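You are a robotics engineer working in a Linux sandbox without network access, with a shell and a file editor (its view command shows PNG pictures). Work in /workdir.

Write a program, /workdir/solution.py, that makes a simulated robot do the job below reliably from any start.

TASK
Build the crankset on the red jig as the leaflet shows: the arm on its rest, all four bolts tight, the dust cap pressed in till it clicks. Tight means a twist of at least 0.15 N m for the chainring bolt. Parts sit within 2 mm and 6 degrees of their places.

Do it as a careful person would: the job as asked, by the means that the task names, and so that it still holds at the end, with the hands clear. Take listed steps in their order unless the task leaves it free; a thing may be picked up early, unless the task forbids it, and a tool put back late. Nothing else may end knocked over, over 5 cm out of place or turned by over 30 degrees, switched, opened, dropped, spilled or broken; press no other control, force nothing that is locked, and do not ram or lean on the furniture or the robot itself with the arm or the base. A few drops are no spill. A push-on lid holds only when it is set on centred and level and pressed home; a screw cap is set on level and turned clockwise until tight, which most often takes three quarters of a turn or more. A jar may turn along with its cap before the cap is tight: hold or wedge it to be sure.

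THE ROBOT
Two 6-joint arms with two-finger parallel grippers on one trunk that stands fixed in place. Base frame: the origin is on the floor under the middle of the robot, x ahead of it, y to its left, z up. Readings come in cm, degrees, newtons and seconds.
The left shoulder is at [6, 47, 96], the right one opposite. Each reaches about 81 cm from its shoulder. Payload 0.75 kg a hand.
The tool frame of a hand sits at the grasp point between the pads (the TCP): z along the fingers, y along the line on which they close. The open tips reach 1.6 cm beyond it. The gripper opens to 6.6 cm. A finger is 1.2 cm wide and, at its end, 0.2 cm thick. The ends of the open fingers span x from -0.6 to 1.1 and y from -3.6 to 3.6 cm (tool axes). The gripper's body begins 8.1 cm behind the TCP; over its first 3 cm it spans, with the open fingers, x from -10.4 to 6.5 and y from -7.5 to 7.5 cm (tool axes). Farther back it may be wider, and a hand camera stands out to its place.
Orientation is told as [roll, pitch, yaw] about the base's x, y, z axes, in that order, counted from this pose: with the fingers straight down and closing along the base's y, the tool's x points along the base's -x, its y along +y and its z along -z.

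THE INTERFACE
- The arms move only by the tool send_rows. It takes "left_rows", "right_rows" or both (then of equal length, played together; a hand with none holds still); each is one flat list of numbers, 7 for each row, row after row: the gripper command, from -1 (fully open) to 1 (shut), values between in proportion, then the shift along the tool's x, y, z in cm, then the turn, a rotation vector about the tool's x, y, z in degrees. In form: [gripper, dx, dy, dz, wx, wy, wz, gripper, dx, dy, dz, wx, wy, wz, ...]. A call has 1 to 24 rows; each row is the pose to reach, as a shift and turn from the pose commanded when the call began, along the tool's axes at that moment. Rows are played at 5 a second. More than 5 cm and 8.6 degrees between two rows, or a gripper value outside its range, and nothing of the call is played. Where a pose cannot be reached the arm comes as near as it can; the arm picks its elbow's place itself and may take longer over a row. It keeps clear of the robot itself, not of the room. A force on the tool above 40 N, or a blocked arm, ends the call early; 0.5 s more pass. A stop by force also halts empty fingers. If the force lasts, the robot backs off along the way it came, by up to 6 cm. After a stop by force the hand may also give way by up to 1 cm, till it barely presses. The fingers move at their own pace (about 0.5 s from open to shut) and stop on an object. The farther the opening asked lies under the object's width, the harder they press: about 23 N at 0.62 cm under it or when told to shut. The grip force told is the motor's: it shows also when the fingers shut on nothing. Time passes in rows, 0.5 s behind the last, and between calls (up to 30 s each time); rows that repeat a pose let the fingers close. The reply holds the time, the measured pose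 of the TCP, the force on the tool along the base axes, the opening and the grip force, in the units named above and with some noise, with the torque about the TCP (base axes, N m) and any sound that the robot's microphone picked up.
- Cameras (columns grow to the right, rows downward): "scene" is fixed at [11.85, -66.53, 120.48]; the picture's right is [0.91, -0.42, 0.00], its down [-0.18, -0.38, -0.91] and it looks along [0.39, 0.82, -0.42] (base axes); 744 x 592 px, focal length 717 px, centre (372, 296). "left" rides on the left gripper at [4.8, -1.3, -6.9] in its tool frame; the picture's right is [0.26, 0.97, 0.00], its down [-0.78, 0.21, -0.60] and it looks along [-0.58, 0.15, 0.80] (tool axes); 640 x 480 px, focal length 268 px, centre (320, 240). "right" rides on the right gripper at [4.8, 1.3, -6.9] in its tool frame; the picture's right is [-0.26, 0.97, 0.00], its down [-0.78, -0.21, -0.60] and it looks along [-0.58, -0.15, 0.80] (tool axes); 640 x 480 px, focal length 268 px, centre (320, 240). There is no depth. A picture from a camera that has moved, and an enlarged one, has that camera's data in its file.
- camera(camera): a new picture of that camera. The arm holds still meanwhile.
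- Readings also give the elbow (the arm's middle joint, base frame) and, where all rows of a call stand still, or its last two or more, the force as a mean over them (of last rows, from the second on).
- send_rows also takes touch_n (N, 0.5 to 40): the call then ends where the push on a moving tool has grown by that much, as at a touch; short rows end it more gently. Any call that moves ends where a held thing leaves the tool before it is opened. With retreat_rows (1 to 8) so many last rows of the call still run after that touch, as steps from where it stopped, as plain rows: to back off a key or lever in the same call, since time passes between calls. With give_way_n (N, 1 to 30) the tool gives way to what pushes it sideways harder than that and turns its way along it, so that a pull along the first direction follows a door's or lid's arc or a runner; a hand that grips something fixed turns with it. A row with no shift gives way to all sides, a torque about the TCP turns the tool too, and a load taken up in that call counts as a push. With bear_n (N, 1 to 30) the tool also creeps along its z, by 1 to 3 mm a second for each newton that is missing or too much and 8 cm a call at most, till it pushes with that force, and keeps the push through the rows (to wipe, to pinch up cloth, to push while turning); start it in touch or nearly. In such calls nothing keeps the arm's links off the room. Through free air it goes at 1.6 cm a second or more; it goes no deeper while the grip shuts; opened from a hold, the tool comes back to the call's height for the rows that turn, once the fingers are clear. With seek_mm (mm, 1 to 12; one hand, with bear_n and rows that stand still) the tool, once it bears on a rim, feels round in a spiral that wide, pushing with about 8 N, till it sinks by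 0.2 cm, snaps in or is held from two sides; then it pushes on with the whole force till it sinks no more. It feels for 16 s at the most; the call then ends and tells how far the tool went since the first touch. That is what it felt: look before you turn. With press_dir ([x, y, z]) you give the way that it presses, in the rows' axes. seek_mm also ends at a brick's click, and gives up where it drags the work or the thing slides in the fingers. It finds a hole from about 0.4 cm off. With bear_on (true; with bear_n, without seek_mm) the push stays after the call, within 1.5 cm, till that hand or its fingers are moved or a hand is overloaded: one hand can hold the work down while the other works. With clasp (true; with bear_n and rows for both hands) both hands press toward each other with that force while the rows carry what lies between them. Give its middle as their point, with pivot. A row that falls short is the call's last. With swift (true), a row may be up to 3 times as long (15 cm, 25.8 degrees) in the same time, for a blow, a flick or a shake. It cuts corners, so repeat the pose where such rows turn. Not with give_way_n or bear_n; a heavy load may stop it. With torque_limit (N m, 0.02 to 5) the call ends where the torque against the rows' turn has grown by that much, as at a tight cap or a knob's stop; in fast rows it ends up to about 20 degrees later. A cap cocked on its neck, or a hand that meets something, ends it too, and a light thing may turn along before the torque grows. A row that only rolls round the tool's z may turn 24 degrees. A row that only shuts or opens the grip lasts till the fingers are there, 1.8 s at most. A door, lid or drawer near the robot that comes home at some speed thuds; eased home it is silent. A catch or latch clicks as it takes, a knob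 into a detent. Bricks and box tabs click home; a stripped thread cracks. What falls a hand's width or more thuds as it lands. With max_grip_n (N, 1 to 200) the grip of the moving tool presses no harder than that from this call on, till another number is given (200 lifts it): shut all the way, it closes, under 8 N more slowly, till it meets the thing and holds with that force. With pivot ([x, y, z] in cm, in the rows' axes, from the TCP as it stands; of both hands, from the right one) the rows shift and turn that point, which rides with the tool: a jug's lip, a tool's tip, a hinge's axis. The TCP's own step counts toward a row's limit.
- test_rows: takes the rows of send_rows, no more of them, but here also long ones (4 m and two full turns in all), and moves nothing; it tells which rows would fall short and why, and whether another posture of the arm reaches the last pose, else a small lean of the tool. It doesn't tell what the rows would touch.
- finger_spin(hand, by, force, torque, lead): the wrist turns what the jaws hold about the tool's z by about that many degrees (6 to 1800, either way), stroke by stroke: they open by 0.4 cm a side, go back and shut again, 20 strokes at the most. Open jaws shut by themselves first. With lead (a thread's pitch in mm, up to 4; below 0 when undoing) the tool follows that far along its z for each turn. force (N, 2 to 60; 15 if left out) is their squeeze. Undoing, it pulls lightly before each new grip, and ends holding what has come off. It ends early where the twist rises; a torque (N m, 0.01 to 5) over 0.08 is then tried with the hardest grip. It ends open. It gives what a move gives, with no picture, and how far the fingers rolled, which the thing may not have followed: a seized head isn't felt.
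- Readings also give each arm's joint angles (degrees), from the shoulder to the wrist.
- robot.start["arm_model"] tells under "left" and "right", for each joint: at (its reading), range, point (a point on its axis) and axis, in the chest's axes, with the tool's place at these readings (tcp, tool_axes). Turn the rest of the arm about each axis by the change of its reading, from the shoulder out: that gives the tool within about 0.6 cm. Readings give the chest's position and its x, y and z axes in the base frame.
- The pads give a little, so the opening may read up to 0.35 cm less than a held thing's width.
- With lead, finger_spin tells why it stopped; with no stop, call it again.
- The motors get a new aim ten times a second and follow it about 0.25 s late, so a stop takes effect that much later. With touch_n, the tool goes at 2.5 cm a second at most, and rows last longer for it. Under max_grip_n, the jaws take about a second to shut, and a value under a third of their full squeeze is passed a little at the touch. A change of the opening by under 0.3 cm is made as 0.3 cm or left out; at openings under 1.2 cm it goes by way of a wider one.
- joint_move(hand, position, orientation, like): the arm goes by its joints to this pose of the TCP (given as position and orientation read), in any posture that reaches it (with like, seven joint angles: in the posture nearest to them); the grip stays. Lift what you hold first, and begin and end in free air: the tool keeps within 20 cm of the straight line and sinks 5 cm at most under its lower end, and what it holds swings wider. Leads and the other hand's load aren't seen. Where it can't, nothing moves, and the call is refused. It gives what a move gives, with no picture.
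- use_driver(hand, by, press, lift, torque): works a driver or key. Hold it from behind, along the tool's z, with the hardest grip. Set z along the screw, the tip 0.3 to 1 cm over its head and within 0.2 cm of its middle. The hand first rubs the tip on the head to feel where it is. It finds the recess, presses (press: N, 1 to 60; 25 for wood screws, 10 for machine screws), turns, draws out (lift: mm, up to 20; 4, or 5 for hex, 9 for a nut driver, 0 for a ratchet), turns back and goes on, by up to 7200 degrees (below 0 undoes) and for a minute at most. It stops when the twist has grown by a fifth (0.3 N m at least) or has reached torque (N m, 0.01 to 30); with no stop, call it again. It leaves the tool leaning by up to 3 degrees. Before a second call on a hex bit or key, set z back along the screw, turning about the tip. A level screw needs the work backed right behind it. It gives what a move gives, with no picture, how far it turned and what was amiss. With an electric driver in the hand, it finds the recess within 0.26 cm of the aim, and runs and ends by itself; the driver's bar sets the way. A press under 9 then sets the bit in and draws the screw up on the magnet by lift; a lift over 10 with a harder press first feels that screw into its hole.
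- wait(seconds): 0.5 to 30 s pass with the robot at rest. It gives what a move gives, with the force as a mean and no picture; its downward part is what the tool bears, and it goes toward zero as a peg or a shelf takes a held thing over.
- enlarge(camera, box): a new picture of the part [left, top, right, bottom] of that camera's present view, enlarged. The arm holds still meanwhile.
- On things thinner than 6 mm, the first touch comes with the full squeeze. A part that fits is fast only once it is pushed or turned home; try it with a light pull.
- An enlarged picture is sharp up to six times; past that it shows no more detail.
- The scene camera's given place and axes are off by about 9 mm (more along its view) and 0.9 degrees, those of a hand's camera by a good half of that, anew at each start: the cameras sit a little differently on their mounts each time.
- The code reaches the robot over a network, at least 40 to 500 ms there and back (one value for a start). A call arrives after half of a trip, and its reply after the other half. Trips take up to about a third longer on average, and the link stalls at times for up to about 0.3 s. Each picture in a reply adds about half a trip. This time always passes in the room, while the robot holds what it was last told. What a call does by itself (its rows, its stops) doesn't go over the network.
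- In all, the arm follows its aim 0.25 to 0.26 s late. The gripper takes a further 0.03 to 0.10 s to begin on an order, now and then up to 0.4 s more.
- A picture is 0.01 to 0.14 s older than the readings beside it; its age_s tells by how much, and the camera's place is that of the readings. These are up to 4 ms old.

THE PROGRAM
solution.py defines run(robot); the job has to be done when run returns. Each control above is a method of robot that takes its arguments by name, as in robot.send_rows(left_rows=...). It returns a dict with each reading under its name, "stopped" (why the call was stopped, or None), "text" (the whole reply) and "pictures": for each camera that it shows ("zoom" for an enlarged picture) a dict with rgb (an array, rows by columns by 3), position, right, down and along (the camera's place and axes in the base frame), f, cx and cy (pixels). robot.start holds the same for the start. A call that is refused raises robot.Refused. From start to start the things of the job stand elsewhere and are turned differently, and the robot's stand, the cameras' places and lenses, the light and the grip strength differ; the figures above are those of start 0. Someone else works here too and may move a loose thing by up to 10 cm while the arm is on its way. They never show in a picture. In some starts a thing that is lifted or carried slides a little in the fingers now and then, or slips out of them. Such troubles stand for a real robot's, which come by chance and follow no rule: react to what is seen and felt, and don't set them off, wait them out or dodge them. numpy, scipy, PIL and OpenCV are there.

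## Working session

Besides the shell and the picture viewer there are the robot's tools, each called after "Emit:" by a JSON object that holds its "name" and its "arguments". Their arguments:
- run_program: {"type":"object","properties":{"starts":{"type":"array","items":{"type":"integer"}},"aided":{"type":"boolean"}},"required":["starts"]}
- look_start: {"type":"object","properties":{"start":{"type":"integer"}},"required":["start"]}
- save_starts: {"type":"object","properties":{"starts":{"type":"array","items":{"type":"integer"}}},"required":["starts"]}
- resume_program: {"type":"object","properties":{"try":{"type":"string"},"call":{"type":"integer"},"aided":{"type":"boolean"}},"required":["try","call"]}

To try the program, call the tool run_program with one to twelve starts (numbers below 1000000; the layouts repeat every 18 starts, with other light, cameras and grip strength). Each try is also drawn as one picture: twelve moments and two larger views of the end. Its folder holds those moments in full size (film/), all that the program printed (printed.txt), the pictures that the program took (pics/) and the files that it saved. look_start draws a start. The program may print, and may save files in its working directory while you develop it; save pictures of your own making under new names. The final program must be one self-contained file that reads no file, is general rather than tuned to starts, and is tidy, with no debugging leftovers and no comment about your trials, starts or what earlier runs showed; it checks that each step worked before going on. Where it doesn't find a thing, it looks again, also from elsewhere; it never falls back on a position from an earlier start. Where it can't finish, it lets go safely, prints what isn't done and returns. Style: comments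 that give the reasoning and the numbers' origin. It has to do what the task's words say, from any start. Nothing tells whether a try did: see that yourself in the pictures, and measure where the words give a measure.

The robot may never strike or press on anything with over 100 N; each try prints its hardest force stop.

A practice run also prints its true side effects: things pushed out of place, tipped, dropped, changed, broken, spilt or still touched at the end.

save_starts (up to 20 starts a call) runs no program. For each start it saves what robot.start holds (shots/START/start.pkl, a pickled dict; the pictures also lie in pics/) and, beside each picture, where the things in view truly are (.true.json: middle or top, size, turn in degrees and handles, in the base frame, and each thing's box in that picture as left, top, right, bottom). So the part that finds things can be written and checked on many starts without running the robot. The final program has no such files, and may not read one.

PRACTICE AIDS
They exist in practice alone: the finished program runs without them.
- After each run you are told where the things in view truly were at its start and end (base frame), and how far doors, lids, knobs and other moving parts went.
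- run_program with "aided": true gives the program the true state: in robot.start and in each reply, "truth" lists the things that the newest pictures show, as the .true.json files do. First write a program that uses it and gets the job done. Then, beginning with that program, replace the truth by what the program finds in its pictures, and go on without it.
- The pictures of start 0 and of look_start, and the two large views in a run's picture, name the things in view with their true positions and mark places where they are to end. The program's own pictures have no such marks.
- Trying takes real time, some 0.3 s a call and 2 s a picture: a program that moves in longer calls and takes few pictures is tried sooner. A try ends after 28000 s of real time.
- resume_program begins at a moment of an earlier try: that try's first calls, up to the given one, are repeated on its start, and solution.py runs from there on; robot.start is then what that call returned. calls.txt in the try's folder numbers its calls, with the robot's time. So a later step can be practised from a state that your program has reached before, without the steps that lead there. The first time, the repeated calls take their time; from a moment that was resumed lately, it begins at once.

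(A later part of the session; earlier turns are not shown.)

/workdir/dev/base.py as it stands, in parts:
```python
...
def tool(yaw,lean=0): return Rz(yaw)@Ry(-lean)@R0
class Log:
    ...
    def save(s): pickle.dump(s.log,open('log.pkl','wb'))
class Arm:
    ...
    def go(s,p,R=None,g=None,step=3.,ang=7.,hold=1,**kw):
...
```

Emit:
{"name": "run_program", "arguments": {"starts": [0], "aided": true}}

```text
start 0: the program ran to its end; ended at 104 s after 101 calls; force stops 0; side effects: none; picture: runs/003_start0/film.png
truly, at the start (base frame, cm): small chainring middle [57.9, 48.0, 77.0], turned -82.0 degrees; large chainring middle [55.3, 66.2, 77.0], turned -82.0 degrees; crank middle [56.0, -9.6, 77.8], turned -88.0 degrees; sleeve nut middle [44.2, -19.3, 76.5], turned -52.0 degrees; chainring spacer middle [47.8, -11.6, 76.9], turned -88.0 degrees; sleeve nut middle [37.9, -16.3, 74.8], turned -145.0 degrees; chainring spacer middle [48.0, -15.6, 76.9], turned -88.0 degrees; sleeve nut middle [38.6, -6.7, 74.8], turned -4.0 degrees; chainring spacer middle [48.1, -19.6, 76.9], turned -88.0 degrees; sleeve nut middle [43.6, -29.1, 76.5], turned 33.0 degrees; chainring spacer middle [48.2, -23.6, 76.9], turned -88.0 degrees; dust cap middle [46.2, 18.7, 74.6], turned 4.0 degrees; chainring bolt middle [43.3, 0.2, 76.9], turned -88.0 degrees; chainring bolt middle [43.4, -3.8, 76.9], turned -88.0 degrees; chainring bolt middle [47.4, 0.4, 76.9], turned -88.0 degrees; chainring bolt middle [47.6, -3.6, 76.9], turned -88.0 degrees
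truly, at the end (base frame, cm): small chainring middle [57.9, 48.0, 77.0], turned -82.0 degrees; large chainring middle [55.3, 66.2, 77.0], turned -82.0 degrees; crank middle [56.0, -9.6, 77.8], turned -88.0 degrees; sleeve nut middle [44.2, -19.3, 76.5], turned -52.0 degrees; chainring spacer middle [47.8, -11.6, 76.9], turned -88.0 degrees; sleeve nut middle [37.9, -16.3, 74.8], turned -145.0 degrees; chainring spacer middle [48.0, -15.6, 76.9], turned -88.0 degrees; sleeve nut middle [38.6, -6.7, 74.8], turned -4.0 degrees; chainring spacer middle [48.1, -19.6, 76.9], turned -88.0 degrees; sleeve nut middle [43.6, -29.1, 76.5], turned 33.0 degrees; chainring spacer middle [48.2, -23.6, 76.9], turned -88.0 degrees; dust cap middle [46.2, 18.7, 74.6], turned 4.0 degrees; chainring bolt middle [43.3, 0.2, 76.9], turned -88.0 degrees; chainring bolt middle [43.4, -3.8, 76.9], turned -88.0 degrees; chainring bolt middle [47.4, 0.4, 76.9], turned -88.0 degrees; chainring bolt middle [47.6, -3.6, 76.9], turned -88.0 degrees
 77.7, -2.3] [3.0, -2.8, 1.7] 1.58 85.6
2 [50.  24.  92.1] [49.99, 23.78, 91.96] [-0.2, 0.3, -29.9] [27.7, 31.2, 0.0, 71.6, 0.2, 77.6, -2.3] [2.5, -1.6, 1.0] 1.07 86.6
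2 [50. 24. 92.] [50.02, 23.75, 91.94] [-0.2, 0.3, -29.9] [27.7, 31.2, 0.0, 71.7, 0.2, 77.5, -2.3] [7.1, -3.6, 2.3] 0.94 87.6
2 [50.  24.  91.9] [50.05, 23.74, 91.93] [-0.2, 0.1, -29.9] [27.7, 31.2, 0.0, 71.7, 0.2, 77.3, -2.3] [6.5, -2.8, 2.6] 0.83 88.6
2 [50.  24.  91.8] [50.01, 23.78, 91.78] [-0.2, 0.2, -29.9] [27.7, 31.2, 0.0, 72.0, 0.2, 77.1, -2.3] [7.5, -4.0, 2.5] 0.89 89.5
2 [50.  24.  91.7] [50.05, 23.76, 91.77] [-0.2, 0.0, -29.9] [27.7, 31.2, 0.0, 72.0, 0.2, 76.9, -2.3] [6.0, -4.0, 4.1] 0.87 90.5
2 [50.  24.  91.6] [50.04, 23.77, 91.75] [-0.2, 0.1, -29.9] [27.7, 31.2, 0.0, 72.1, 0.2, 76.9, -2.3] [5.3, -2.1, 2.5] 1.72 91.5
2 [50.  24.  91.5] [50.06, 23.74, 91.74] [-0.2, -0.1, -29.9] [27.7, 31.2, 0.0, 72.1, 0.2, 76.8, -2.3] [4.1, -2.9, 3.9] 0.96 92.5
2 [50.  24.  91.4] [50.06, 23.78, 91.59] [-0.2, 0.0, -29.9] [27.7, 31.2, 0.0, 72.4, 0.2, 76.5, -2.3] [5.3, -2.8, 3.5] 0.78 93.4
2 [50.  24.  91.3] [50.1, 23.76, 91.57] [-0.2, -0.2, -29.9] [27.7, 31.2, 0.0, 72.4, 0.2, 76.3, -2.3] [3.1, -3.0, 3.6] 0.82 94.4
2 [50.  24.  91.2] [50.07, 23.76, 91.45] [-0.2, -0.2, -29.9] [27.7, 31.2, 0.0, 72.6, 0.2, 76.0, -2.3] [3.4, -2.3, 3.0] 0.81 95.3
2 [50.  24.  91.3] [50.06, 23.77, 91.42] [-0.2, -0.2, -29.9] [27.7, 31.2, 0.0, 72.7, 0.2, 76.0, -2.3] [2.4, -2.5, 1.8] 0.97 96.3
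2 [50.  24.  91.4] [50.04, 23.78, 91.41] [-0.2, -0.1, -29.9] [27.7, 31.2, 0.0, 72.7, 0.2, 76.0, -2.3] [1.2, -1.0, 0.5] 1.54 97.3
2 [50.  24.  91.5] [49.97, 23.82, 91.37] [-0.2, 0.2, -29.9] [27.7, 31.2, 0.0, 72.7, 0.2, 76.3, -2.3] [-4.7, 1.6, -1.2] 1.06 98.3
2 [50.  24.  91.6] [49.92, 23.85, 91.38] [-0.2, 0.3, -29.9] [27.7, 31.2, 0.0, 72.7, 0.2, 76.5, -2.3] [-5.8, 3.3, -1.3] 0.85 99.2
2 [50.  24.  91.7] [49.88, 23.88, 91.42] [-0.2, 0.4, -29.9] [27.7, 31.2, 0.0, 72.7, 0.2, 76.6, -2.3] [-3.3, 1.7, -1.1] 0.86 100.2
2 [50.  24.  91.8] [49.81, 23.94, 91.41] [-0.3, 0.7, -29.9] [27.7, 31.2, 0.0, 72.6, 0.2, 76.9, -2.3] [-8.8, 4.6, -3.4] 0.96 101.2
2 [50.  24.  91.9] [49.83, 23.93, 91.43] [-0.3, 0.6, -29.9] [27.7, 31.2, 0.0, 72.6, 0.2, 76.9, -2.3] [-7.7, 4.0, -3.4] 0.89 102.2
2 [50. 24. 92.] [49.81, 23.94, 91.45] [-0.3, 0.7, -29.9] [27.7, 31.2, 0.0, 72.6, 0.2, 77.0, -2.3] [-5.2, 3.7, -3.4] 1.61 103.2
left hand would fall short: row 1 (row 1: the arm is stretched; short by 21.4 cm and 0.0 degrees; no clear posture reaches the last pose from here)
```

```bash
cd /workdir; d=$(ls -d runs/* | tail -1); ls $d $d/pics | head -30; cat $d/printed.txt
```

```text
runs/003_start0:
calls.txt
film
film.png
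log.pkl
pics
printed.txt
solution.py

runs/003_start0/pics:
000_left.json
000_left.png
000_right.json
000_right.png
000_scene.json
000_scene.png
005_left.json
005_left.png
time: 2.7
left_position: [49.74, 24.07, 92.04]
left_orientation: [-0.3, 0.5, -29.6]
left_contact_force: [-12.2, 6.7, 0.1]
left_ft_torque: [0.05, 0.23, 0.02]
left_width: 6.6
left_grip_force: 0.0
left_joint angles: [27.6, 30.5, 0.0, 72.7, 0.3, 77.3, -2.1]
left_elbow: [24.0, 37.61, 118.81]
right_position: [32.69, -13.09, 105.22]
right_orientation: [-0.7, 0.7, 0.2]
right_contact_force: [-2.7, -2.0, -2.4]
right_ft_torque: [0.15, -0.23, 0.01]
right_width: 6.6
right_grip_force: 0.0
right_joint angles: [51.7, 15.1, 0.0, 71.5, 0.1, 94.4, 51.4]
right_elbow: [14.4, -36.39, 123.41]
left joints allow a turn about the tool's z of: [170.0, -170.0]
chest position: [-0.01, -0.01, 96.01]
chest axes: [[1.0, 0.0, 0.0], [0.0, 1.0, 0.0], [0.0, 0.0, 1.0]] dict_keys(['stopped', 'text', 'time', 'left_position', 'left_orientation', 'left_contact_force', 'left_ft_torque', 'left_width', 'left_grip_force', 'left_joint angles', 'left_elbow', 'right_position', 'right_orientation', 'right_contact_force', 'right_ft_torque', 'right_width', 'right_grip_force', 'right_joint angles', 'right_elbow', "left joints allow a turn about the tool's z of", 'chest position', 'chest axes', 'truth', 'pictures', 'wall']) dict_keys([]) 2.9011616706848145
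(array([-0.26,  0.07,  0.04]), array([-0. ,  0.6,  0.4]))
time: 4.5
left_position: [49.84, 23.98, 92.08]
left_orientation: [-0.3, 0.3, -29.8]
left_contact_force: [-11.9, 5.9, -1.4]
left_mean force: [-12.3, 6.47, -1.38]
left_ft_torque: [-0.03, 0.08, 0.04]
left_width: 6.6
left_grip_force: 0.1
left_joint angles: [27.6, 30.5, 0.0, 72.5, 0.3, 77.3, -2.3]
left_elbow: [24.12, 37.61, 118.8]
right_position: [32.69, -13.09, 105.23]
right_orientation: [-0.7, 0.7, 0.2]
right_contact_force: [-3.1, -3.3, -1.8]
right_mean force: [-2.29, -2.97, -2.12]
right_ft_torque: [0.08, -0.19, 0.02]
right_width: 6.6
right_grip_force: 0.1
right_joint angles: [51.7, 15.1, 0.0, 71.5, 0.1, 94.4, 51.4]
right_elbow: [14.4, -36.39, 123.41]
chest position: [-0.01, -0.01, 96.01]
chest axes: [[1.0, 0.0, 0.0], [0.0, 1.0, 0.0], [0.0, 0.0, 1.0]] 2.1474153995513916
(array([-0.16, -0.02,  0.08]), array([-0.1,  0.4,  0.2]))
(array([-0.11, -0.04,  0.1 ]), array([-0.2,  0.3,  0.2]))
taken 1.895545244216919 dict_keys(['stopped', 'text', 'taken', 'truth', 'pictures', 'wall'])
0 [50.1 24.  92. ] [49.92, 23.95, 92.0] [-0.3, 0.3, -29.8] [27.6, 30.8, 0.0, 72.2, 0.3, 77.3, -2.3] [-13.0, 7.2, -1.6] 1.39 9.8
0 [50.2 24.  92. ] [49.99, 23.93, 92.01] [-0.3, 0.2, -29.8] [27.6, 30.9, 0.0, 72.0, 0.3, 77.3, -2.3] [-14.1, 6.1, -2.6] 1.17 10.8
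0 [50.3 24.  92. ] [50.05, 23.89, 92.03] [-0.3, 0.2, -29.9] [27.6, 31.0, 0.0, 71.8, 0.3, 77.4, -2.5] [-14.4, 6.6, -3.2] 1.35 11.8
0 [50.4 24.  92. ] [50.14, 23.83, 92.02] [-0.3, 0.2, -29.9] [27.6, 31.2, 0.0, 71.4, 0.3, 77.6, -2.5] [-14.2, 5.9, -2.3] 1.48 12.8
0 [50.5 24.  92. ] [50.24, 23.85, 92.04] [-0.3, 0.2, -30.0] [27.5, 31.4, 0.0, 71.2, 0.3, 77.7, -2.6] [-13.4, 6.7, -2.1] 1.34 13.9
0 [50.6 24.  92. ] [50.41, 23.85, 92.08] [-0.3, 0.2, -30.0] [27.4, 31.7, 0.0, 70.5, 0.3, 78.0, -2.7] [-15.0, 7.4, -2.6] 1.71 14.9
0 [50.7 24.  92. ] [50.47, 23.8, 92.0] [-0.3, 0.2, -30.0] [27.4, 31.9, 0.0, 70.3, 0.3, 78.0, -2.7] [-13.8, 6.8, -1.7] 1.15 15.9
0 [50.8 24.  92. ] [50.55, 23.81, 92.03] [-0.3, 0.2, -30.0] [27.4, 32.0, 0.0, 70.0, 0.3, 78.2, -2.7] [-13.4, 6.9, -1.2] 1.23 16.9
0 [50.7 24.  92. ] [50.56, 23.81, 92.04] [-0.3, 0.2, -30.0] [27.4, 32.1, 0.0, 70.0, 0.3, 78.2, -2.7] [-10.5, 4.9, -2.3] 1.25 17.8
0 [50.6 24.  92. ] [50.57, 23.81, 92.04] [-0.3, 0.2, -30.0] [27.4, 32.1, 0.0, 70.0, 0.3, 78.2, -2.7] [-3.6, 1.6, -0.1] 1.36 18.8
0 [50.5 24.  92. ] [50.57, 23.81, 92.03] [-0.3, 0.2, -30.0] [27.4, 32.1, 0.0, 70.0, 0.3, 78.2, -2.7] [3.8, -2.1, 2.1] 1.15 19.8
0 [50.4 24.  92. ] [50.51, 23.84, 91.91] [-0.3, 0.3, -30.0] [27.4, 32.1, 0.0, 70.2, 0.3, 78.0, -2.7] [8.5, -5.5, 2.0] 1.87 20.8
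0 [50.3 24.  92. ] [50.44, 23.88, 91.75] [-0.3, 0.4, -30.0] [27.4, 32.1, 0.0, 70.5, 0.3, 77.9, -2.7] [10.0, -4.3, 1.5] 0.94 21.8
0 [50.2 24.  92. ] [50.32, 23.95, 91.52] [-0.3, 0.6, -30.0] [27.4, 32.1, 0.0, 71.0, 0.3, 77.7, -2.7] [12.0, -5.5, 1.2] 0.86 22.8
0 [50.1 24.  92. ] [50.2, 23.95, 91.39] [-0.3, 0.8, -30.0] [27.4, 32.0, 0.0, 71.3, 0.3, 77.6, -2.7] [13.5, -6.9, 0.6] 1.28 23.7
0 [50. 24. 92.] [50.12, 23.98, 91.23] [-0.3, 1.0, -30.0] [27.5, 32.0, 0.0, 71.6, 0.3, 77.4, -2.7] [13.5, -7.3, -0.1] 1.19 24.7
0 [49.9 24.  92. ] [50.04, 23.91, 91.25] [-0.3, 1.0, -30.0] [27.6, 32.0, 0.0, 71.7, 0.3, 77.4, -2.6] [15.4, -7.1, 0.2] 1.22 25.7
0 [49.8 24.  92. ] [49.88, 23.97, 91.05] [-0.3, 1.2, -30.0] [27.6, 31.9, 0.0, 72.2, 0.3, 77.2, -2.5] [16.9, -9.0, -0.2] 1.9 26.7
0 [49.7 24.  92. ] [49.75, 23.99, 91.07] [-0.3, 1.2, -30.0] [27.6, 31.6, 0.0, 72.7, 0.3, 76.9, -2.5] [15.7, -8.1, -0.8] 1.27 27.6
0 [49.6 24.  92. ] [49.7, 23.96, 91.17] [-0.3, 1.1, -30.0] [27.7, 31.5, 0.0, 72.8, 0.3, 76.9, -2.4] [16.5, -7.8, -0.9] 1.14 28.6
0 [49.5 24.  92. ] [49.56, 23.96, 91.12] [-0.3, 1.2, -30.0] [27.8, 31.2, 0.0, 73.2, 0.3, 76.8, -2.3] [16.0, -8.1, -1.4] 0.94 29.6
0 [49.4 24.  92. ] [49.44, 24.0, 91.04] [-0.3, 1.2, -30.0] [27.8, 31.1, 0.0, 73.7, 0.3, 76.6, -2.3] [16.9, -8.6, -0.4] 1.2 30.7
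0 [49.3 24.  92. ] [49.37, 23.99, 91.08] [-0.3, 1.2, -30.0] [27.8, 30.9, 0.0, 73.9, 0.3, 76.5, -2.2] [16.0, -8.6, 0.1] 1.4 31.7
0 [49.2 24.  92. ] [49.22, 24.01, 91.13] [-0.3, 1.2, -30.0] [27.9, 30.6, 0.0, 74.3, 0.3, 76.4, -2.2] [16.4, -8.9, -0.9] 2.12 32.6
0 [49.3 24.  92. ] [49.21, 24.01, 91.14] [-0.3, 1.2, -30.0] [27.9, 30.6, 0.0, 74.3, 0.3, 76.4, -2.2] [11.5, -4.9, -1.4] 1.37 33.7
0 [49.4 24.  92. ] [49.21, 24.01, 91.16] [-0.3, 1.2, -30.0] [27.9, 30.6, 0.0, 74.3, 0.3, 76.3, -2.2] [-0.9, -0.6, -3.3] 1.34 34.7
0 [49.5 24.  92. ] [49.23, 24.0, 91.18] [-0.3, 1.1, -30.0] [27.9, 30.6, 0.0, 74.3, 0.3, 76.4, -2.2] [-1.8, 1.3, -4.0] 1.19 35.7
0 [49.6 24.  92. ] [49.31, 23.95, 91.31] [-0.3, 1.0, -30.0] [27.9, 30.5, 0.0, 74.0, 0.2, 76.5, -2.2] [-6.1, 3.0, -4.3] 1.35 36.7
0 [49.7 24.  92. ] [49.38, 23.91, 91.44] [-0.3, 0.9, -30.0] [27.9, 30.5, 0.0, 73.7, 0.2, 76.7, -2.2] [-7.7, 4.2, -3.2] 1.25 37.6
0 [49.8 24.  92. ] [49.43, 23.88, 91.58] [-0.3, 0.7, -30.0] [27.9, 30.5, 0.0, 73.5, 0.2, 76.7, -2.2] [-8.6, 4.4, -3.2] 2.21 38.6
0 [49.9 24.  92. ] [49.57, 23.91, 91.72] [-0.3, 0.5, -30.0] [27.8, 30.5, 0.0, 73.2, 0.2, 76.9, -2.3] [-11.1, 5.2, -2.2] 1.37 39.6
0 [50. 24. 92.] [49.74, 23.85, 91.96] [-0.3, 0.2, -30.0] [27.8, 30.5, 0.0, 72.7, 0.2, 77.0, -2.3] [-12.3, 6.6, -2.0] 1.35 40.5
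1 [50.  24.1 92. ] [49.8, 23.9, 91.98] [-0.2, 0.2, -30.0] [27.7, 30.6, 0.0, 72.7, 0.2, 77.0, -2.4] [-9.5, 5.0, -1.0] 1.32 41.5
1 [50.  24.2 92. ] [49.85, 23.95, 91.99] [-0.2, 0.2, -30.0] [27.6, 30.6, 0.0, 72.6, 0.2, 77.0, -2.5] [-9.7, 4.7, -1.5] 1.44 42.5
1 [50.  24.3 92. ] [49.88, 24.0, 91.98] [-0.2, 0.2, -30.0] [27.5, 30.6, 0.0, 72.6, 0.2, 77.0, -2.6] [-2.4, 0.8, 0.9] 1.11 43.5
1 [50.  24.4 92. ] [49.91, 24.07, 91.97] [-0.2, 0.2, -30.0] [27.5, 30.6, 0.0, 72.6, 0.2, 77.0, -2.7] [-3.6, 1.7, 1.3] 1.77 44.4
1 [50.  24.5 92. ] [49.94, 24.17, 91.95] [-0.2, 0.2, -30.0] [27.4, 30.6, 0.0, 72.6, 0.2, 77.0, -2.8] [3.9, -1.7, 2.1] 1.14 45.4
1 [50.  24.6 92. ] [50.02, 24.31, 91.96] [-0.3, 0.2, -30.0] [27.2, 30.6, 0.0, 72.6, 0.2, 77.0, -2.9] [4.3, -2.0, 2.4] 1.39 46.4
1 [50.  24.7 92. ] [49.98, 24.38, 91.82] [-0.3, 0.3, -30.0] [27.1, 30.6, 0.0, 72.9, 0.2, 76.9, -3.0] [9.7, -5.0, 2.4] 1.18 47.4
1 [50.  24.8 92. ] [50.06, 24.53, 91.83] [-0.3, 0.3, -30.0] [26.9, 30.6, 0.0, 72.9, 0.2, 76.9, -3.2] [5.6, -4.1, 2.6] 1.13 48.4
1 [50.  24.7 92. ] [50.05, 24.54, 91.82] [-0.3, 0.3, -30.0] [26.9, 30.6, 0.0, 72.9, 0.2, 76.9, -3.2] [5.1, -2.9, 0.8] 1.27 49.3
1 [50.  24.6 92. ] [50.04, 24.54, 91.81] [-0.3, 0.3, -30.0] [26.9, 30.6, 0.0, 72.9, 0.2, 76.9, -3.2] [4.6, -2.7, 1.2] 1.93 50.3
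1 [50.  24.5 92. ] [50.03, 24.53, 91.81] [-0.3, 0.3, -30.0] [26.9, 30.6, 0.0, 73.0, 0.2, 76.9, -3.1] [-2.7, 1.5, -0.8] 1.3 51.3
1 [50.  24.4 92. ] [49.96, 24.43, 91.81] [-0.3, 0.3, -30.0] [27.1, 30.6, 0.0, 72.9, 0.2, 76.9, -3.1] [-2.5, 1.7, -0.6] 1.42 52.3
1 [50.  24.3 92. ] [49.91, 24.38, 91.82] [-0.3, 0.4, -30.0] [27.1, 30.6, 0.0, 72.9, 0.2, 76.9, -3.0] [-9.7, 4.5, -2.3] 1.32 53.3
1 [50.  24.2 92. ] [49.92, 24.3, 91.82] [-0.3, 0.4, -30.0] [27.2, 30.6, 0.0, 72.9, 0.2, 77.0, -2.9] [-7.6, 4.3, -2.2] 1.31 54.2
1 [50.  24.1 92. ] [49.91, 24.22, 91.94] [-0.3, 0.3, -30.0] [27.3, 30.6, 0.0, 72.7, 0.2, 77.1, -2.8] [-12.3, 7.0, -2.5] 1.39 55.2
1 [50. 24. 92.] [49.91, 24.03, 91.96] [-0.2, 0.2, -30.0] [27.5, 30.7, 0.0, 72.5, 0.2, 77.1, -2.6] [-12.9, 7.2, -2.5] 2.28 56.1
1 [50.  23.9 92. ] [49.89, 23.98, 91.96] [-0.2, 0.2, -30.0] [27.6, 30.7, 0.0, 72.5, 0.2, 77.1, -2.5] [-10.1, 6.0, -2.3] 1.41 57.1
1 [50.  23.8 92. ] [49.96, 23.9, 92.0] [-0.2, 0.2, -30.0] [27.6, 30.8, 0.0, 72.2, 0.2, 77.2, -2.5] [-13.5, 7.3, -2.0] 1.47 58.1
1 [50.  23.7 92. ] [49.92, 23.81, 92.0] [-0.2, 0.2, -30.0] [27.7, 30.8, 0.0, 72.1, 0.2, 77.2, -2.4] [-11.7, 6.9, -1.8] 1.31 59.1
1 [50.  23.6 92. ] [49.91, 23.7, 92.0] [-0.2, 0.2, -30.0] [27.9, 31.0, 0.0, 71.8, 0.2, 77.4, -2.2] [-13.2, 6.5, -2.1] 1.03 60.0
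1 [50.  23.5 92. ] [49.92, 23.6, 92.02] [-0.2, 0.2, -30.0] [27.9, 31.0, 0.0, 71.8, 0.2, 77.4, -2.1] [-10.8, 5.5, -1.8] 1.22 61.0
1 [50.  23.4 92. ] [49.91, 23.43, 92.02] [-0.2, 0.2, -30.0] [28.1, 31.2, 0.0, 71.5, 0.2, 77.6, -1.9] [-12.7, 6.9, -2.0] 1.98 62.0
1 [50.  23.3 92. ] [49.91, 23.4, 92.03] [-0.2, 0.2, -30.0] [28.2, 31.2, 0.0, 71.4, 0.2, 77.6, -1.9] [-11.7, 6.9, -2.4] 1.36 63.0
1 [50.  23.2 92. ] [49.85, 23.26, 92.04] [-0.2, 0.2, -30.0] [28.3, 31.2, 0.0, 71.4, 0.2, 77.6, -1.7] [-12.4, 7.6, -1.8] 1.24 64.0
1 [50.  23.3 92. ] [49.86, 23.25, 92.05] [-0.2, 0.1, -30.0] [28.3, 31.3, 0.0, 71.3, 0.2, 77.6, -1.7] [-9.5, 5.6, -0.1] 0.98 64.9
1 [50.  23.4 92. ] [49.87, 23.25, 92.05] [-0.2, 0.1, -30.0] [28.3, 31.3, 0.0, 71.3, 0.2, 77.6, -1.7] [-9.3, 4.5, -0.4] 1.17 65.9
1 [50.  23.5 92. ] [49.88, 23.24, 92.05] [-0.2, 0.1, -30.0] [28.3, 31.3, 0.0, 71.3, 0.2, 77.6, -1.7] [-2.9, 1.2, 1.0] 1.12 66.9
1 [50.  23.6 92. ] [49.91, 23.32, 92.01] [-0.2, 0.1, -29.9] [28.2, 31.3, 0.0, 71.3, 0.2, 77.6, -1.8] [-4.7, 1.0, 0.0] 1.85 67.9
1 [50.  23.7 92. ] [49.96, 23.38, 92.02] [-0.2, 0.1, -29.9] [28.2, 31.3, 0.0, 71.3, 0.2, 77.6, -1.9] [3.3, -2.4, 2.8] 1.18 68.8
1 [50.  23.8 92. ] [50.0, 23.48, 92.03] [-0.2, 0.1, -30.0] [28.0, 31.3, 0.0, 71.3, 0.2, 77.6, -2.0] [3.8, -1.4, 1.4] 1.11 69.8
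1 [50.  23.9 92. ] [49.99, 23.58, 91.92] [-0.2, 0.2, -29.9] [28.0, 31.3, 0.0, 71.5, 0.2, 77.5, -2.1] [8.3, -4.5, 3.2] 1.1 70.8
1 [50. 24. 92.] [49.99, 23.72, 91.8] [-0.2, 0.3, -30.0] [27.8, 31.3, 0.0, 71.7, 0.2, 77.3, -2.3] [9.3, -5.5, 3.1] 1.09 71.8
2 [50.  24.  92.1] [49.98, 23.73, 91.79] [-0.2, 0.4, -30.0] [27.8, 31.3, 0.0, 71.8, 0.2, 77.3, -2.3] [4.8, -2.8, 0.5] 1.08 72.8
2 [50.  24.  92.2] [49.97, 23.74, 91.79] [-0.2, 0.4, -30.0] [27.8, 31.3, 0.0, 71.8, 0.2, 77.4, -2.3] [2.8, -2.1, -0.2] 1.66 73.8
2 [50.  24.  92.3] [49.92, 23.74, 91.78] [-0.3, 0.5, -30.0] [27.8, 31.3, 0.0, 71.8, 0.2, 77.5, -2.3] [1.8, -2.0, -1.9] 1.1 74.8
2 [50.  24.  92.4] [49.86, 23.81, 91.81] [-0.3, 0.7, -30.0] [27.8, 31.3, 0.0, 71.8, 0.2, 77.7, -2.3] [-1.1, -0.3, -2.6] 1.12 75.8
2 [50.  24.  92.5] [49.79, 23.83, 91.82] [-0.3, 1.0, -30.0] [27.8, 31.3, 0.0, 71.8, 0.2, 78.0, -2.3] [-7.0, 2.8, -4.8] 1.15 76.7
2 [50.  24.  92.6] [49.8, 23.83, 91.85] [-0.3, 0.9, -30.0] [27.8, 31.3, 0.0, 71.7, 0.2, 78.0, -2.3] [-0.4, -0.1, -2.8] 1.18 77.8
2 [50.  24.  92.7] [49.77, 23.85, 91.87] [-0.3, 1.0, -29.9] [27.8, 31.2, 0.0, 71.7, 0.2, 78.2, -2.3] [-2.7, 0.6, -3.7] 1.09 78.8
2 [50.  24.  92.8] [49.72, 23.86, 91.91] [-0.3, 1.2, -29.9] [27.8, 31.2, 0.0, 71.7, 0.2, 78.3, -2.3] [-1.8, 0.7, -3.0] 1.55 79.7
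2 [50.  24.  92.7] [49.71, 23.87, 91.94] [-0.3, 1.2, -30.0] [27.8, 31.2, 0.0, 71.6, 0.2, 78.4, -2.3] [-0.3, -0.8, -3.6] 0.89 80.7
2 [50.  24.  92.6] [49.75, 23.9, 91.96] [-0.3, 1.2, -30.0] [27.8, 31.2, 0.0, 71.6, 0.2, 78.4, -2.3] [-0.4, -0.5, -1.4] 1.16 81.7
2 [50.  24.  92.5] [49.78, 23.89, 91.97] [-0.3, 1.1, -30.0] [27.8, 31.2, 0.0, 71.6, 0.2, 78.4, -2.3] [0.8, -1.3, -1.0] 1.13 82.6
2 [50.  24.  92.4] [49.88, 23.82, 91.97] [-0.3, 0.7, -30.0] [27.8, 31.2, 0.0, 71.6, 0.2, 78.0, -2.3] [5.9, -2.6, 1.3] 0.95 83.6
2 [50.  24.  92.3] [49.93, 23.8, 91.97] [-0.3, 0.5, -29.9] [27.7, 31.2, 0.0, 71.6, 0.2, 77.8, -2.3] [7.2, -3.5, 2.0] 1.23 84.7
2 [50.  24.  92.2] [49.96, 23.8, 91.97] [-0.2, 0.4, -29.9] [27.7, 31.2, 0.0, 71.6, 0.2, 77.7, -2.3] [3.0, -2.8, 1.7] 1.58 85.6
2 [50.  24.  92.1] [49.99, 23.78, 91.96] [-0.2, 0.3, -29.9] [27.7, 31.2, 0.0, 71.6, 0.2, 77.6, -2.3] [2.5, -1.6, 1.0] 1.07 86.6
2 [50. 24. 92.] [50.02, 23.75, 91.94] [-0.2, 0.3, -29.9] [27.7, 31.2, 0.0, 71.7, 0.2, 77.5, -2.3] [7.1, -3.6, 2.3] 0.94 87.6
2 [50.  24.  91.9] [50.05, 23.74, 91.93] [-0.2, 0.1, -29.9] [27.7, 31.2, 0.0, 71.7, 0.2, 77.3, -2.3] [6.5, -2.8, 2.6] 0.83 88.6
2 [50.  24.  91.8] [50.01, 23.78, 91.78] [-0.2, 0.2, -29.9] [27.7, 31.2, 0.0, 72.0, 0.2, 77.1, -2.3] [7.5, -4.0, 2.5] 0.89 89.5
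2 [50.  24.  91.7] [50.05, 23.76, 91.77] [-0.2, 0.0, -29.9] [27.7, 31.2, 0.0, 72.0, 0.2, 76.9, -2.3] [6.0, -4.0, 4.1] 0.87 90.5
2 [50.  24.  91.6] [50.04, 23.77, 91.75] [-0.2, 0.1, -29.9] [27.7, 31.2, 0.0, 72.1, 0.2, 76.9, -2.3] [5.3, -2.1, 2.5] 1.72 91.5
2 [50.  24.  91.5] [50.06, 23.74, 91.74] [-0.2, -0.1, -29.9] [27.7, 31.2, 0.0, 72.1, 0.2, 76.8, -2.3] [4.1, -2.9, 3.9] 0.96 92.5
2 [50.  24.  91.4] [50.06, 23.78, 91.59] [-0.2, 0.0, -29.9] [27.7, 31.2, 0.0, 72.4, 0.2, 76.5, -2.3] [5.3, -2.8, 3.5] 0.78 93.4
2 [50.  24.  91.3] [50.1, 23.76, 91.57] [-0.2, -0.2, -29.9] [27.7, 31.2, 0.0, 72.4, 0.2, 76.3, -2.3] [3.1, -3.0, 3.6] 0.82 94.4
2 [50.  24.  91.2] [50.07, 23.76, 91.45] [-0.2, -0.2, -29.9] [27.7, 31.2, 0.0, 72.6, 0.2, 76.0, -2.3] [3.4, -2.3, 3.0] 0.81 95.3
2 [50.  24.  91.3] [50.06, 23.77, 91.42] [-0.2, -0.2, -29.9] [27.7, 31.2, 0.0, 72.7, 0.2, 76.0, -2.3] [2.4, -2.5, 1.8] 0.97 96.3
2 [50.  24.  91.4] [50.04, 23.78, 91.41] [-0.2, -0.1, -29.9] [27.7, 31.2, 0.0, 72.7, 0.2, 76.0, -2.3] [1.2, -1.0, 0.5] 1.54 97.3
2 [50.  24.  91.5] [49.97, 23.82, 91.37] [-0.2, 0.2, -29.9] [27.7, 31.2, 0.0, 72.7, 0.2, 76.3, -2.3] [-4.7, 1.6, -1.2] 1.06 98.3
2 [50.  24.  91.6] [49.92, 23.85, 91.38] [-0.2, 0.3, -29.9] [27.7, 31.2, 0.0, 72.7, 0.2, 76.5, -2.3] [-5.8, 3.3, -1.3] 0.85 99.2
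2 [50.  24.  91.7] [49.88, 23.88, 91.42] [-0.2, 0.4, -29.9] [27.7, 31.2, 0.0, 72.7, 0.2, 76.6, -2.3] [-3.3, 1.7, -1.1] 0.86 100.2
2 [50.  24.  91.8] [49.81, 23.94, 91.41] [-0.3, 0.7, -29.9] [27.7, 31.2, 0.0, 72.6, 0.2, 76.9, -2.3] [-8.8, 4.6, -3.4] 0.96 101.2
2 [50.  24.  91.9] [49.83, 23.93, 91.43] [-0.3, 0.6, -29.9] [27.7, 31.2, 0.0, 72.6, 0.2, 76.9, -2.3] [-7.7, 4.0, -3.4] 0.89 102.2
2 [50. 24. 92.] [49.81, 23.94, 91.45] [-0.3, 0.7, -29.9] [27.7, 31.2, 0.0, 72.6, 0.2, 77.0, -2.3] [-5.2, 3.7, -3.4] 1.61 103.2
left hand would fall short: row 1 (row 1: the arm is stretched; short by 21.4 cm and 0.0 degrees; no clear posture reaches the last pose from here)
```

View /workdir/runs/003_start0/pics/005_left.png

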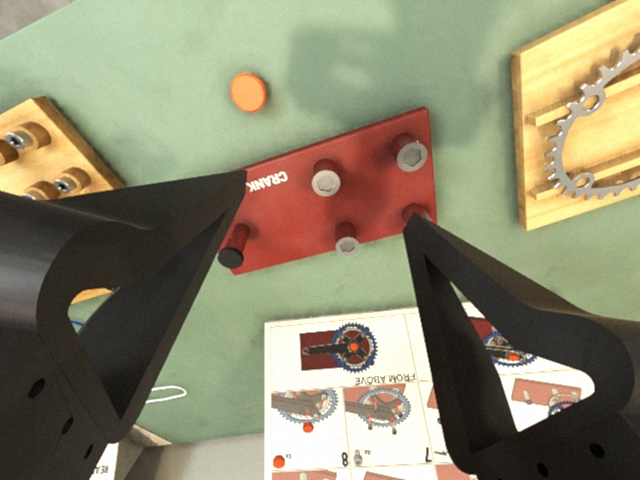

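```bash
cd /workdir
python3 -c "
import pickle
l=pickle.load(open('runs/003_start0/log.pkl','rb'))
print(l[1][2]['truth'][:3]); print(l[4][2]['truth']); print(l[4][2]['pictures']['left'].keys())"
```

```text
[{'name': 'small chainring', 'centre': [57.9, 48.0, 77.0], 'size': [13.4, 13.4, 0.3], 'yaw': -82.0, 'tilt': 0, 'foot_top_z': [76.9, 77.2]}, {'name': 'large chainring', 'centre': [55.3, 66.2, 77.0], 'size': [16.6, 16.6, 0.3], 'yaw': -82.0, 'tilt': 0, 'foot_top_z': [76.9, 77.2]}, {'name': 'crank', 'centre': [56.0, -9.6, 77.8], 'size': [23.0, 9.4, 2.7], 'yaw': -88.0, 'tilt': 0, 'foot_top_z': [76.5, 79.2]}]
[{'name': 'small chainring', 'centre': [57.9, 48.0, 77.0], 'size': [13.4, 13.4, 0.3], 'yaw': -82.0, 'tilt': 0, 'foot_top_z': [76.9, 77.2]}, {'name': 'large chainring', 'centre': [55.3, 66.2, 77.0], 'size': [16.6, 16.6, 0.3], 'yaw': -82.0, 'tilt': 0, 'foot_top_z': [76.9, 77.2]}, {'name': 'crank', 'centre': [56.0, -9.6, 77.8], 'size': [23.0, 9.4, 2.7], 'yaw': -88.0, 'tilt': 0, 'foot_top_z': [76.5, 79.2]}, {'name': 'sleeve nut', 'centre': [44.2, -19.3, 76.5], 'size': [1.4, 1.6, 1.7], 'yaw': -52.0, 'tilt': 0, 'foot_top_z': [75.7, 77.4]}, {'name': 'chainring spacer', 'centre': [47.8, -11.6, 76.9], 'size': [1.6, 1.5, 0.4], 'yaw': -88.0, 'tilt': 0, 'foot_top_z': [76.7, 77.1]}, {'name': 'sleeve nut', 'centre': [37.9, -16.3, 74.8], 'size': [1.4, 1.6, 1.7], 'yaw': -145.0, 'tilt': 0, 'foot_top_z': [74.0, 75.7]}, {'name': 'chainring spacer', 'centre': [48.0, -15.6, 76.9], 'size': [1.6, 1.5, 0.4], 'yaw': -88.0, 'tilt': 0, 'foot_top_z': [76.7, 77.1]}, {'name': 'sleeve nut', 'centre': [38.6, -6.7, 74.8], 'size': [1.4, 1.6, 1.7], 'yaw': -4.0, 'tilt': 0, 'foot_top_z': [74.0, 75.7]}, {'name': 'chainring spacer', 'centre': [48.1, -19.6, 76.9], 'size': [1.6, 1.5, 0.4], 'yaw': -88.0, 'tilt':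 0, 'foot_top_z': [76.7, 77.1]}, {'name': 'sleeve nut', 'centre': [43.6, -29.1, 76.5], 'size': [1.4, 1.6, 1.7], 'yaw': 33.0, 'tilt': 0, 'foot_top_z': [75.7, 77.4]}, {'name': 'chainring spacer', 'centre': [48.2, -23.6, 76.9], 'size': [1.6, 1.5, 0.4], 'yaw': -88.0, 'tilt': 0, 'foot_top_z': [76.7, 77.1]}, {'name': 'dust cap', 'centre': [46.2, 18.7, 74.6], 'size': [2.8, 2.8, 1.3], 'yaw': 4.0, 'tilt': 0, 'foot_top_z': [74.0, 75.3]}, {'name': 'chainring bolt', 'centre': [43.3, 0.2, 76.9], 'size': [1.3, 1.3, 1.9], 'yaw': -88.0, 'tilt': 0, 'foot_top_z': [76.0, 77.9]}, {'name': 'chainring bolt', 'centre': [43.4, -3.8, 76.9], 'size': [1.3, 1.3, 1.9], 'yaw': -88.0, 'tilt': 0, 'foot_top_z': [76.0, 77.9]}, {'name': 'chainring bolt', 'centre': [47.4, 0.4, 76.9], 'size': [1.3, 1.3, 1.9], 'yaw': -88.0, 'tilt': 0, 'foot_top_z': [76.0, 77.9]}, {'name': 'chainring bolt', 'centre': [47.6, -3.6, 76.9], 'size': [1.3, 1.3, 1.9], 'yaw': -88.0, 'tilt': 0, 'foot_top_z': [76.0, 77.9]}]
dict_keys(['position', 'right', 'down', 'along', 'f', 'cx', 'cy', 'age_s', 'rgb'])
```

```bash
cd /workdir; cat >> dev/base.py <<'EOF'
JIGS={0:(56.5,24.5),1:(53.3,21),2:(57.5,27),3:(53,22.5),4:(55,16),5:(48.5,22),6:(47.5,7.3),7:(49.5,17),8:(65,14),9:(48,10),10:(54.5,4.5),11:(47,16),12:(49.5,6.5),13:(48.7,16),14:(56,19.5),15:(58.7,23),16:(48,10.5),17:(58.5,20)}
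CRANKS={0:(56,-9.6),1:(52.9,-16.4),2:(57.5,-7.3),3:(52.1,-12.8),4:(50.9,-22.5),5:(48.6,-11.5),6:(47.1,-27.8),7:(47.1,-17.8),8:(62.1,-22.7),9:(47.1,-22.8),10:(49.8,-30),11:(47.1,-17.7),12:(47.1,-27.8),13:(47.2,-17),14:(57.3,-13.2),15:(57.1,-12.7),16:(46.8,-22.3),17:(59.3,-16.3)}
def things(r,name): return [t for t in r['truth'] if t['name']==name]
def layout(robot):
    c=things(robot.start,'crank')[0]['centre']
    return min(CRANKS,key=lambda k:np.hypot(CRANKS[k][0]-c[0],CRANKS[k][1]-c[1]))
def proj(p,X):
    d=np.array(X)-p['position']; z=d@p['along']
    return np.array([p['cx']+p['f']*(d@p['right'])/z,p['cy']+p['f']*(d@p['down'])/z])
def zoom(robot,side,pic,X,k=3):
    u,v=proj(pic,X); w,h=320/k,240/k
    u=np.clip(u,w,640-w); v=np.clip(v,h,480-h)
    return robot.enlarge(camera=side,box=[int(u-w),int(v-h),int(u+w),int(v+h)])
EOF
cat > dev/e2.py <<'EOF'
def run(robot):
    robot=Log(robot)
    try:
        k=layout(robot); J=np.array([*JIGS[k],78.]); S=robot.start
        L=Arm(robot,'left'); R=Arm(robot,'right')
        def shot(A,p,Rm,zs=(),**kw):
            r=A.go(p,Rm,**kw)
            if r['stopped']: print('stopped',r['stopped'])
            pic=robot.camera(camera=A.side)['pictures'][A.side]
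            for X,z in zs: zoom(robot,A.side,pic,X,z)
        first = k==0
        for d,yaw,lean in [((-2,0,12),-25,0),((0,0,7),-25,0),((-3,0,7),-25,15),((-3,0,9),-25,30),((0,0,7),30,0),((0,0,7),70,0),((0,0,7),110,0),((0,0,7),30,0),((0,0,7),-25,0),((0,0,7),-70,0),((0,0,7),-110,0),((0,0,7),-160,0),((0,0,7),-70,0),((0,0,7),-25,0),((-5,5,7),-25,0),((0,0,7),-25,0),((-5,-5,7),-25,0),((0,0,7),-25,0),((0,0,16),-25,0)]:
            shot(L,J+d,tool(yaw,lean))
        if first:
            shot(L,J+(-1,3.7,4),tool(-20,0),[(J+(-3.7,3.7,0),3)])
            L.go(J+(-1,3.7,10))
            for n in ('small chainring','large chainring'):
                c=np.array(things(S,n)[0]['centre'])
                shot(L,c+(3,0,14),tool(0,0),[(c,1.7)])
                shot(L,c+(-1,0,6),tool(0,0),[(c+(-3.7,3.7,0),3)])
                L.go(c+(-1,0,12))
        L.go([35,35,100],tool(0))
        c=np.array(things(S,'crank')[0]['centre'])
        for d,yaw,lean in [((-8,0,18),30,0),((-10,0,12),30,10),((-10,0,12),0,10),((-10,0,12),60,10),((-10,0,12),30,25),((-14,-5,10),30,0),((-14,5,10),30,0)]:
            shot(R,c+d,tool(yaw,lean))
        if first:
            for n,i in (('sleeve nut',1),('sleeve nut',0),('chainring spacer',1),('chainring bolt',1)):
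                c=np.array(things(S,n)[i]['centre'])
                R.go(c+(0,0,10),tool(30))
                shot(R,c+(0,0,4.5),tool(30),[(c,6)])
                R.go(c+(0,0,10),tool(30))
            for g in (0,-0.5,0.5,1):
                shot(R,R.p,R.R,g=g,hold=4); print(g,robot.last['right_width'])
    finally: robot.save()
EOF
cat dev/base.py dev/e2.py > solution.py
```

```text
(no output)
```

Emit:
{"name": "run_program", "arguments": {"starts": [0,5,7,13], "aided": true}}

```text
start 0: the program ran to its end; ended at 119 s after 99 calls; force stops 0; side effects: none; picture: runs/004_start0/film.png
truly, at the start (base frame, cm): small chainring middle [57.9, 48.0, 77.0], turned -82.0 degrees; large chainring middle [55.3, 66.2, 77.0], turned -82.0 degrees; crank middle [56.0, -9.6, 77.8], turned -88.0 degrees; sleeve nut middle [44.2, -19.3, 76.5], turned -52.0 degrees; chainring spacer middle [47.8, -11.6, 76.9], turned -88.0 degrees; sleeve nut middle [37.9, -16.3, 74.8], turned -145.0 degrees; chainring spacer middle [48.0, -15.6, 76.9], turned -88.0 degrees; sleeve nut middle [38.6, -6.7, 74.8], turned -4.0 degrees; chainring spacer middle [48.1, -19.6, 76.9], turned -88.0 degrees; sleeve nut middle [43.6, -29.1, 76.5], turned 33.0 degrees; chainring spacer middle [48.2, -23.6, 76.9], turned -88.0 degrees; dust cap middle [46.2, 18.7, 74.6], turned 4.0 degrees; chainring bolt middle [43.3, 0.2, 76.9], turned -88.0 degrees; chainring bolt middle [43.4, -3.8, 76.9], turned -88.0 degrees; chainring bolt middle [47.4, 0.4, 76.9], turned -88.0 degrees; chainring bolt middle [47.6, -3.6, 76.9], turned -88.0 degrees
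truly, at the end (base frame, cm): small chainring middle [57.9, 48.0, 77.0], turned -82.0 degrees; large chainring middle [55.3, 66.2, 77.0], turned -82.0 degrees; crank middle [56.0, -9.6, 77.8], turned -88.0 degrees; sleeve nut middle [44.2, -19.3, 76.5], turned -52.0 degrees; chainring spacer middle [47.8, -11.6, 76.9], turned -88.0 degrees; sleeve nut middle [37.9, -16.3, 74.8], turned -145.0 degrees; chainring spacer middle [48.0, -15.6, 76.9], turned -88.0 degrees; sleeve nut middle [38.6, -6.7, 74.8], turned -4.0 degrees; chainring spacer middle [48.1, -19.6, 76.9], turned -88.0 degrees; sleeve nut middle [43.6, -29.1, 76.5], turned 33.0 degrees; chainring spacer middle [48.2, -23.6, 76.9], turned -88.0 degrees; dust cap middle [46.2, 18.7, 74.6], turned 4.0 degrees; chainring bolt middle [43.3, 0.2, 76.9], turned -88.0 degrees; chainring bolt middle [43.4, -3.8, 76.9], turned -88.0 degrees; chainring bolt middle [47.4, 0.4, 76.9], turned -88.0 degrees; chainring bolt middle [47.6, -3.6, 76.9], turned -88.0 degrees
0 3.29
-0.5 4.99
0.5 1.7
1 0.0

start 5: the program ran to its end; ended at 83 s after 53 calls; force stops 0; side effects: none; picture: runs/004_start5/film.png
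truly, at the start (base frame, cm): small chainring middle [41.3, 45.3, 77.0], turned -103.0 degrees; large chainring middle [45.4, 63.2, 77.0], turned -103.0 degrees; crank middle [48.6, -11.5, 77.8], turned -89.0 degrees; sleeve nut middle [29.5, -19.9, 74.8], turned 8.0 degrees; chainring spacer middle [40.5, -13.3, 76.9], turned -89.0 degrees; sleeve nut middle [36.8, -26.2, 76.5], turned -25.0 degrees; chainring spacer middle [40.5, -17.3, 76.9], turned -89.0 degrees; sleeve nut middle [33.9, 13.0, 74.8], turned -64.0 degrees; chainring spacer middle [40.5, -21.3, 76.9], turned -89.0 degrees; sleeve nut middle [36.0, -30.7, 76.5], turned -105.0 degrees; chainring spacer middle [40.6, -25.3, 76.9], turned -89.0 degrees; dust cap middle [33.8, 19.7, 74.6], turned 80.0 degrees; chainring bolt middle [36.1, -1.3, 76.9], turned -89.0 degrees; chainring bolt middle [36.2, -5.3, 76.9], turned -89.0 degrees; chainring bolt middle [40.3, -1.3, 76.9], turned -89.0 degrees; chainring bolt middle [40.4, -5.3, 76.9], turned -89.0 degrees
truly, at the end (base frame, cm): small chainring middle [41.3, 45.3, 77.0], turned -103.0 degrees; large chainring middle [45.4, 63.2, 77.0], turned -103.0 degrees; crank middle [48.6, -11.5, 77.8], turned -89.0 degrees; sleeve nut middle [29.5, -19.9, 74.8], turned 8.0 degrees; chainring spacer middle [40.5, -13.3, 76.9], turned -89.0 degrees; sleeve nut middle [36.8, -26.2, 76.5], turned -25.0 degrees; chainring spacer middle [40.5, -17.3, 76.9], turned -89.0 degrees; sleeve nut middle [33.9, 13.0, 74.8], turned -64.0 degrees; chainring spacer middle [40.5, -21.3, 76.9], turned -89.0 degrees; sleeve nut middle [36.0, -30.7, 76.5], turned -105.0 degrees; chainring spacer middle [40.6, -25.3, 76.9], turned -89.0 degrees; dust cap middle [33.8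, 19.7, 74.6], turned 80.0 degrees; chainring bolt middle [36.1, -1.3, 76.9], turned -89.0 degrees; chainring bolt middle [36.2, -5.3, 76.9], turned -89.0 degrees; chainring bolt middle [40.3, -1.3, 76.9], turned -89.0 degrees; chainring bolt middle [40.4, -5.3, 76.9], turned -89.0 degrees

start 7: the program ran to its end; ended at 56 s after 53 calls; force stops 0; side effects: none; picture: runs/004_start7/film.png
truly, at the start (base frame, cm): small chainring middle [49.2, 38.6, 77.0], turned -78.0 degrees; large chainring middle [45.4, 56.6, 77.0], turned -78.0 degrees; crank middle [47.1, -17.8, 77.8], turned -90.0 degrees; sleeve nut middle [36.8, -0.5, 74.8], turned -82.0 degrees; chainring spacer middle [38.9, -19.5, 76.9], turned -90.0 degrees; sleeve nut middle [47.2, -31.7, 76.5], turned -130.0 degrees; chainring spacer middle [38.9, -23.5, 76.9], turned -90.0 degrees; sleeve nut middle [30.9, -39.3, 74.8], turned -85.0 degrees; chainring spacer middle [38.9, -27.5, 76.9], turned -90.0 degrees; sleeve nut middle [32.6, -2.9, 74.8], turned 142.0 degrees; chainring spacer middle [38.9, -31.5, 76.9], turned -90.0 degrees; dust cap middle [29.7, -12.2, 74.6], turned 45.0 degrees; chainring bolt middle [34.7, -7.5, 76.9], turned -90.0 degrees; chainring bolt middle [34.7, -11.5, 76.9], turned -90.0 degrees; chainring bolt middle [38.9, -7.5, 76.9], turned -90.0 degrees; chainring bolt middle [38.9, -11.5, 76.9], turned -90.0 degrees
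truly, at the end (base frame, cm): small chainring middle [49.2, 38.6, 77.0], turned -78.0 degrees; large chainring middle [45.4, 56.6, 77.0], turned -78.0 degrees; crank middle [47.1, -17.8, 77.8], turned -90.0 degrees; sleeve nut middle [36.8, -0.5, 74.8], turned -82.0 degrees; chainring spacer middle [38.9, -19.5, 76.9], turned -90.0 degrees; sleeve nut middle [47.2, -31.7, 76.5], turned -130.0 degrees; chainring spacer middle [38.9, -23.5, 76.9], turned -90.0 degrees; sleeve nut middle [30.9, -39.3, 74.8], turned -85.0 degrees; chainring spacer middle [38.9, -27.5, 76.9], turned -90.0 degrees; sleeve nut middle [32.6, -2.9, 74.8], turned 142.0 degrees; chainring spacer middle [38.9, -31.5, 76.9], turned -90.0 degrees; dust cap middle [29.7, -12.2, 74.6], turned 45.0 degrees; chainring bolt middle [34.7, -7.5, 76.9], turned -90.0 degrees; chainring bolt middle [34.7, -11.5, 76.9], turned -90.0 degrees; chainring bolt middle [38.9, -7.5, 76.9], turned -90.0 degrees; chainring bolt middle [38.9, -11.5, 76.9], turned -90.0 degrees

start 13: the program ran to its end; ended at 54 s after 53 calls; force stops 0; side effects: none; picture: runs/004_start13/film.png
truly, at the start (base frame, cm): small chainring middle [47.7, 37.6, 77.0], turned -85.0 degrees; large chainring middle [46.2, 55.9, 77.0], turned -85.0 degrees; crank middle [47.2, -17.0, 77.8], turned -88.0 degrees; sleeve nut middle [27.9, -7.3, 74.8], turned -99.0 degrees; chainring spacer middle [39.1, -19.0, 76.9], turned -88.0 degrees; sleeve nut middle [29.3, -13.7, 74.8], turned 100.0 degrees; chainring spacer middle [39.2, -23.0, 76.9], turned -88.0 degrees; sleeve nut middle [43.7, -38.8, 74.8], turned 18.0 degrees; chainring spacer middle [39.4, -27.0, 76.9], turned -88.0 degrees; sleeve nut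 middle [35.0, -34.0, 76.5], turned 16.0 degrees; chainring spacer middle [39.5, -31.0, 76.9], turned -88.0 degrees; dust cap middle [31.4, -0.1, 74.6], turned 8.0 degrees; chainring bolt middle [34.5, -7.2, 76.9], turned -88.0 degrees; chainring bolt middle [34.6, -11.2, 76.9], turned -88.0 degrees; chainring bolt middle [38.7, -7.0, 76.9], turned -88.0 degrees; chainring bolt middle [38.8, -11.0, 76.9], turned -88.0 degrees
truly, at the end (base frame, cm): small chainring middle [47.7, 37.6, 77.0], turned -85.0 degrees; large chainring middle [46.2, 55.9, 77.0], turned -85.0 degrees; crank middle [47.2, -17.0, 77.8], turned -88.0 degrees; sleeve nut middle [27.9, -7.3, 74.8], turned -99.0 degrees; chainring spacer middle [39.1, -19.0, 76.9], turned -88.0 degrees; sleeve nut middle [29.3, -13.7, 74.8], turned 100.0 degrees; chainring spacer middle [39.2, -23.0, 76.9], turned -88.0 degrees; sleeve nut middle [43.7, -38.8, 74.8], turned 18.0 degrees; chainring spacer middle [39.4, -27.0, 76.9], turned -88.0 degrees; chainring spacer middle [39.5, -31.0, 76.9], turned -88.0 degrees; dust cap middle [31.4, -0.1, 74.6], turned 8.0 degrees; chainring bolt middle [34.5, -7.2, 76.9], turned -88.0 degrees; chainring bolt middle [34.6, -11.2, 76.9], turned -88.0 degrees; chainring bolt middle [38.7, -7.0, 76.9], turned -88.0 degrees; chainring bolt middle [38.8, -11.0, 76.9], turned -88.0 degrees; crank board middle [42.8, -20.9, 77.1], turned -88.0 degrees
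```

```bash
cd /workdir; for d in $(ls -d runs/* | tail -4); do echo $d; python3 -c "
import pickle
l=pickle.load(open('$d/log.pkl','rb'))
print(sum(r.get('wall',0) for n,k,r in l), len(l))"; cat $d/printed.txt; done
```

```text
runs/004_start0
193.03784799575806 100
0 3.29
-0.5 4.99
0.5 1.7
1 0.0
runs/004_start13
95.6409637928009 54
runs/004_start5
123.90052700042725 54
runs/004_start7
94.74852633476257 54
```

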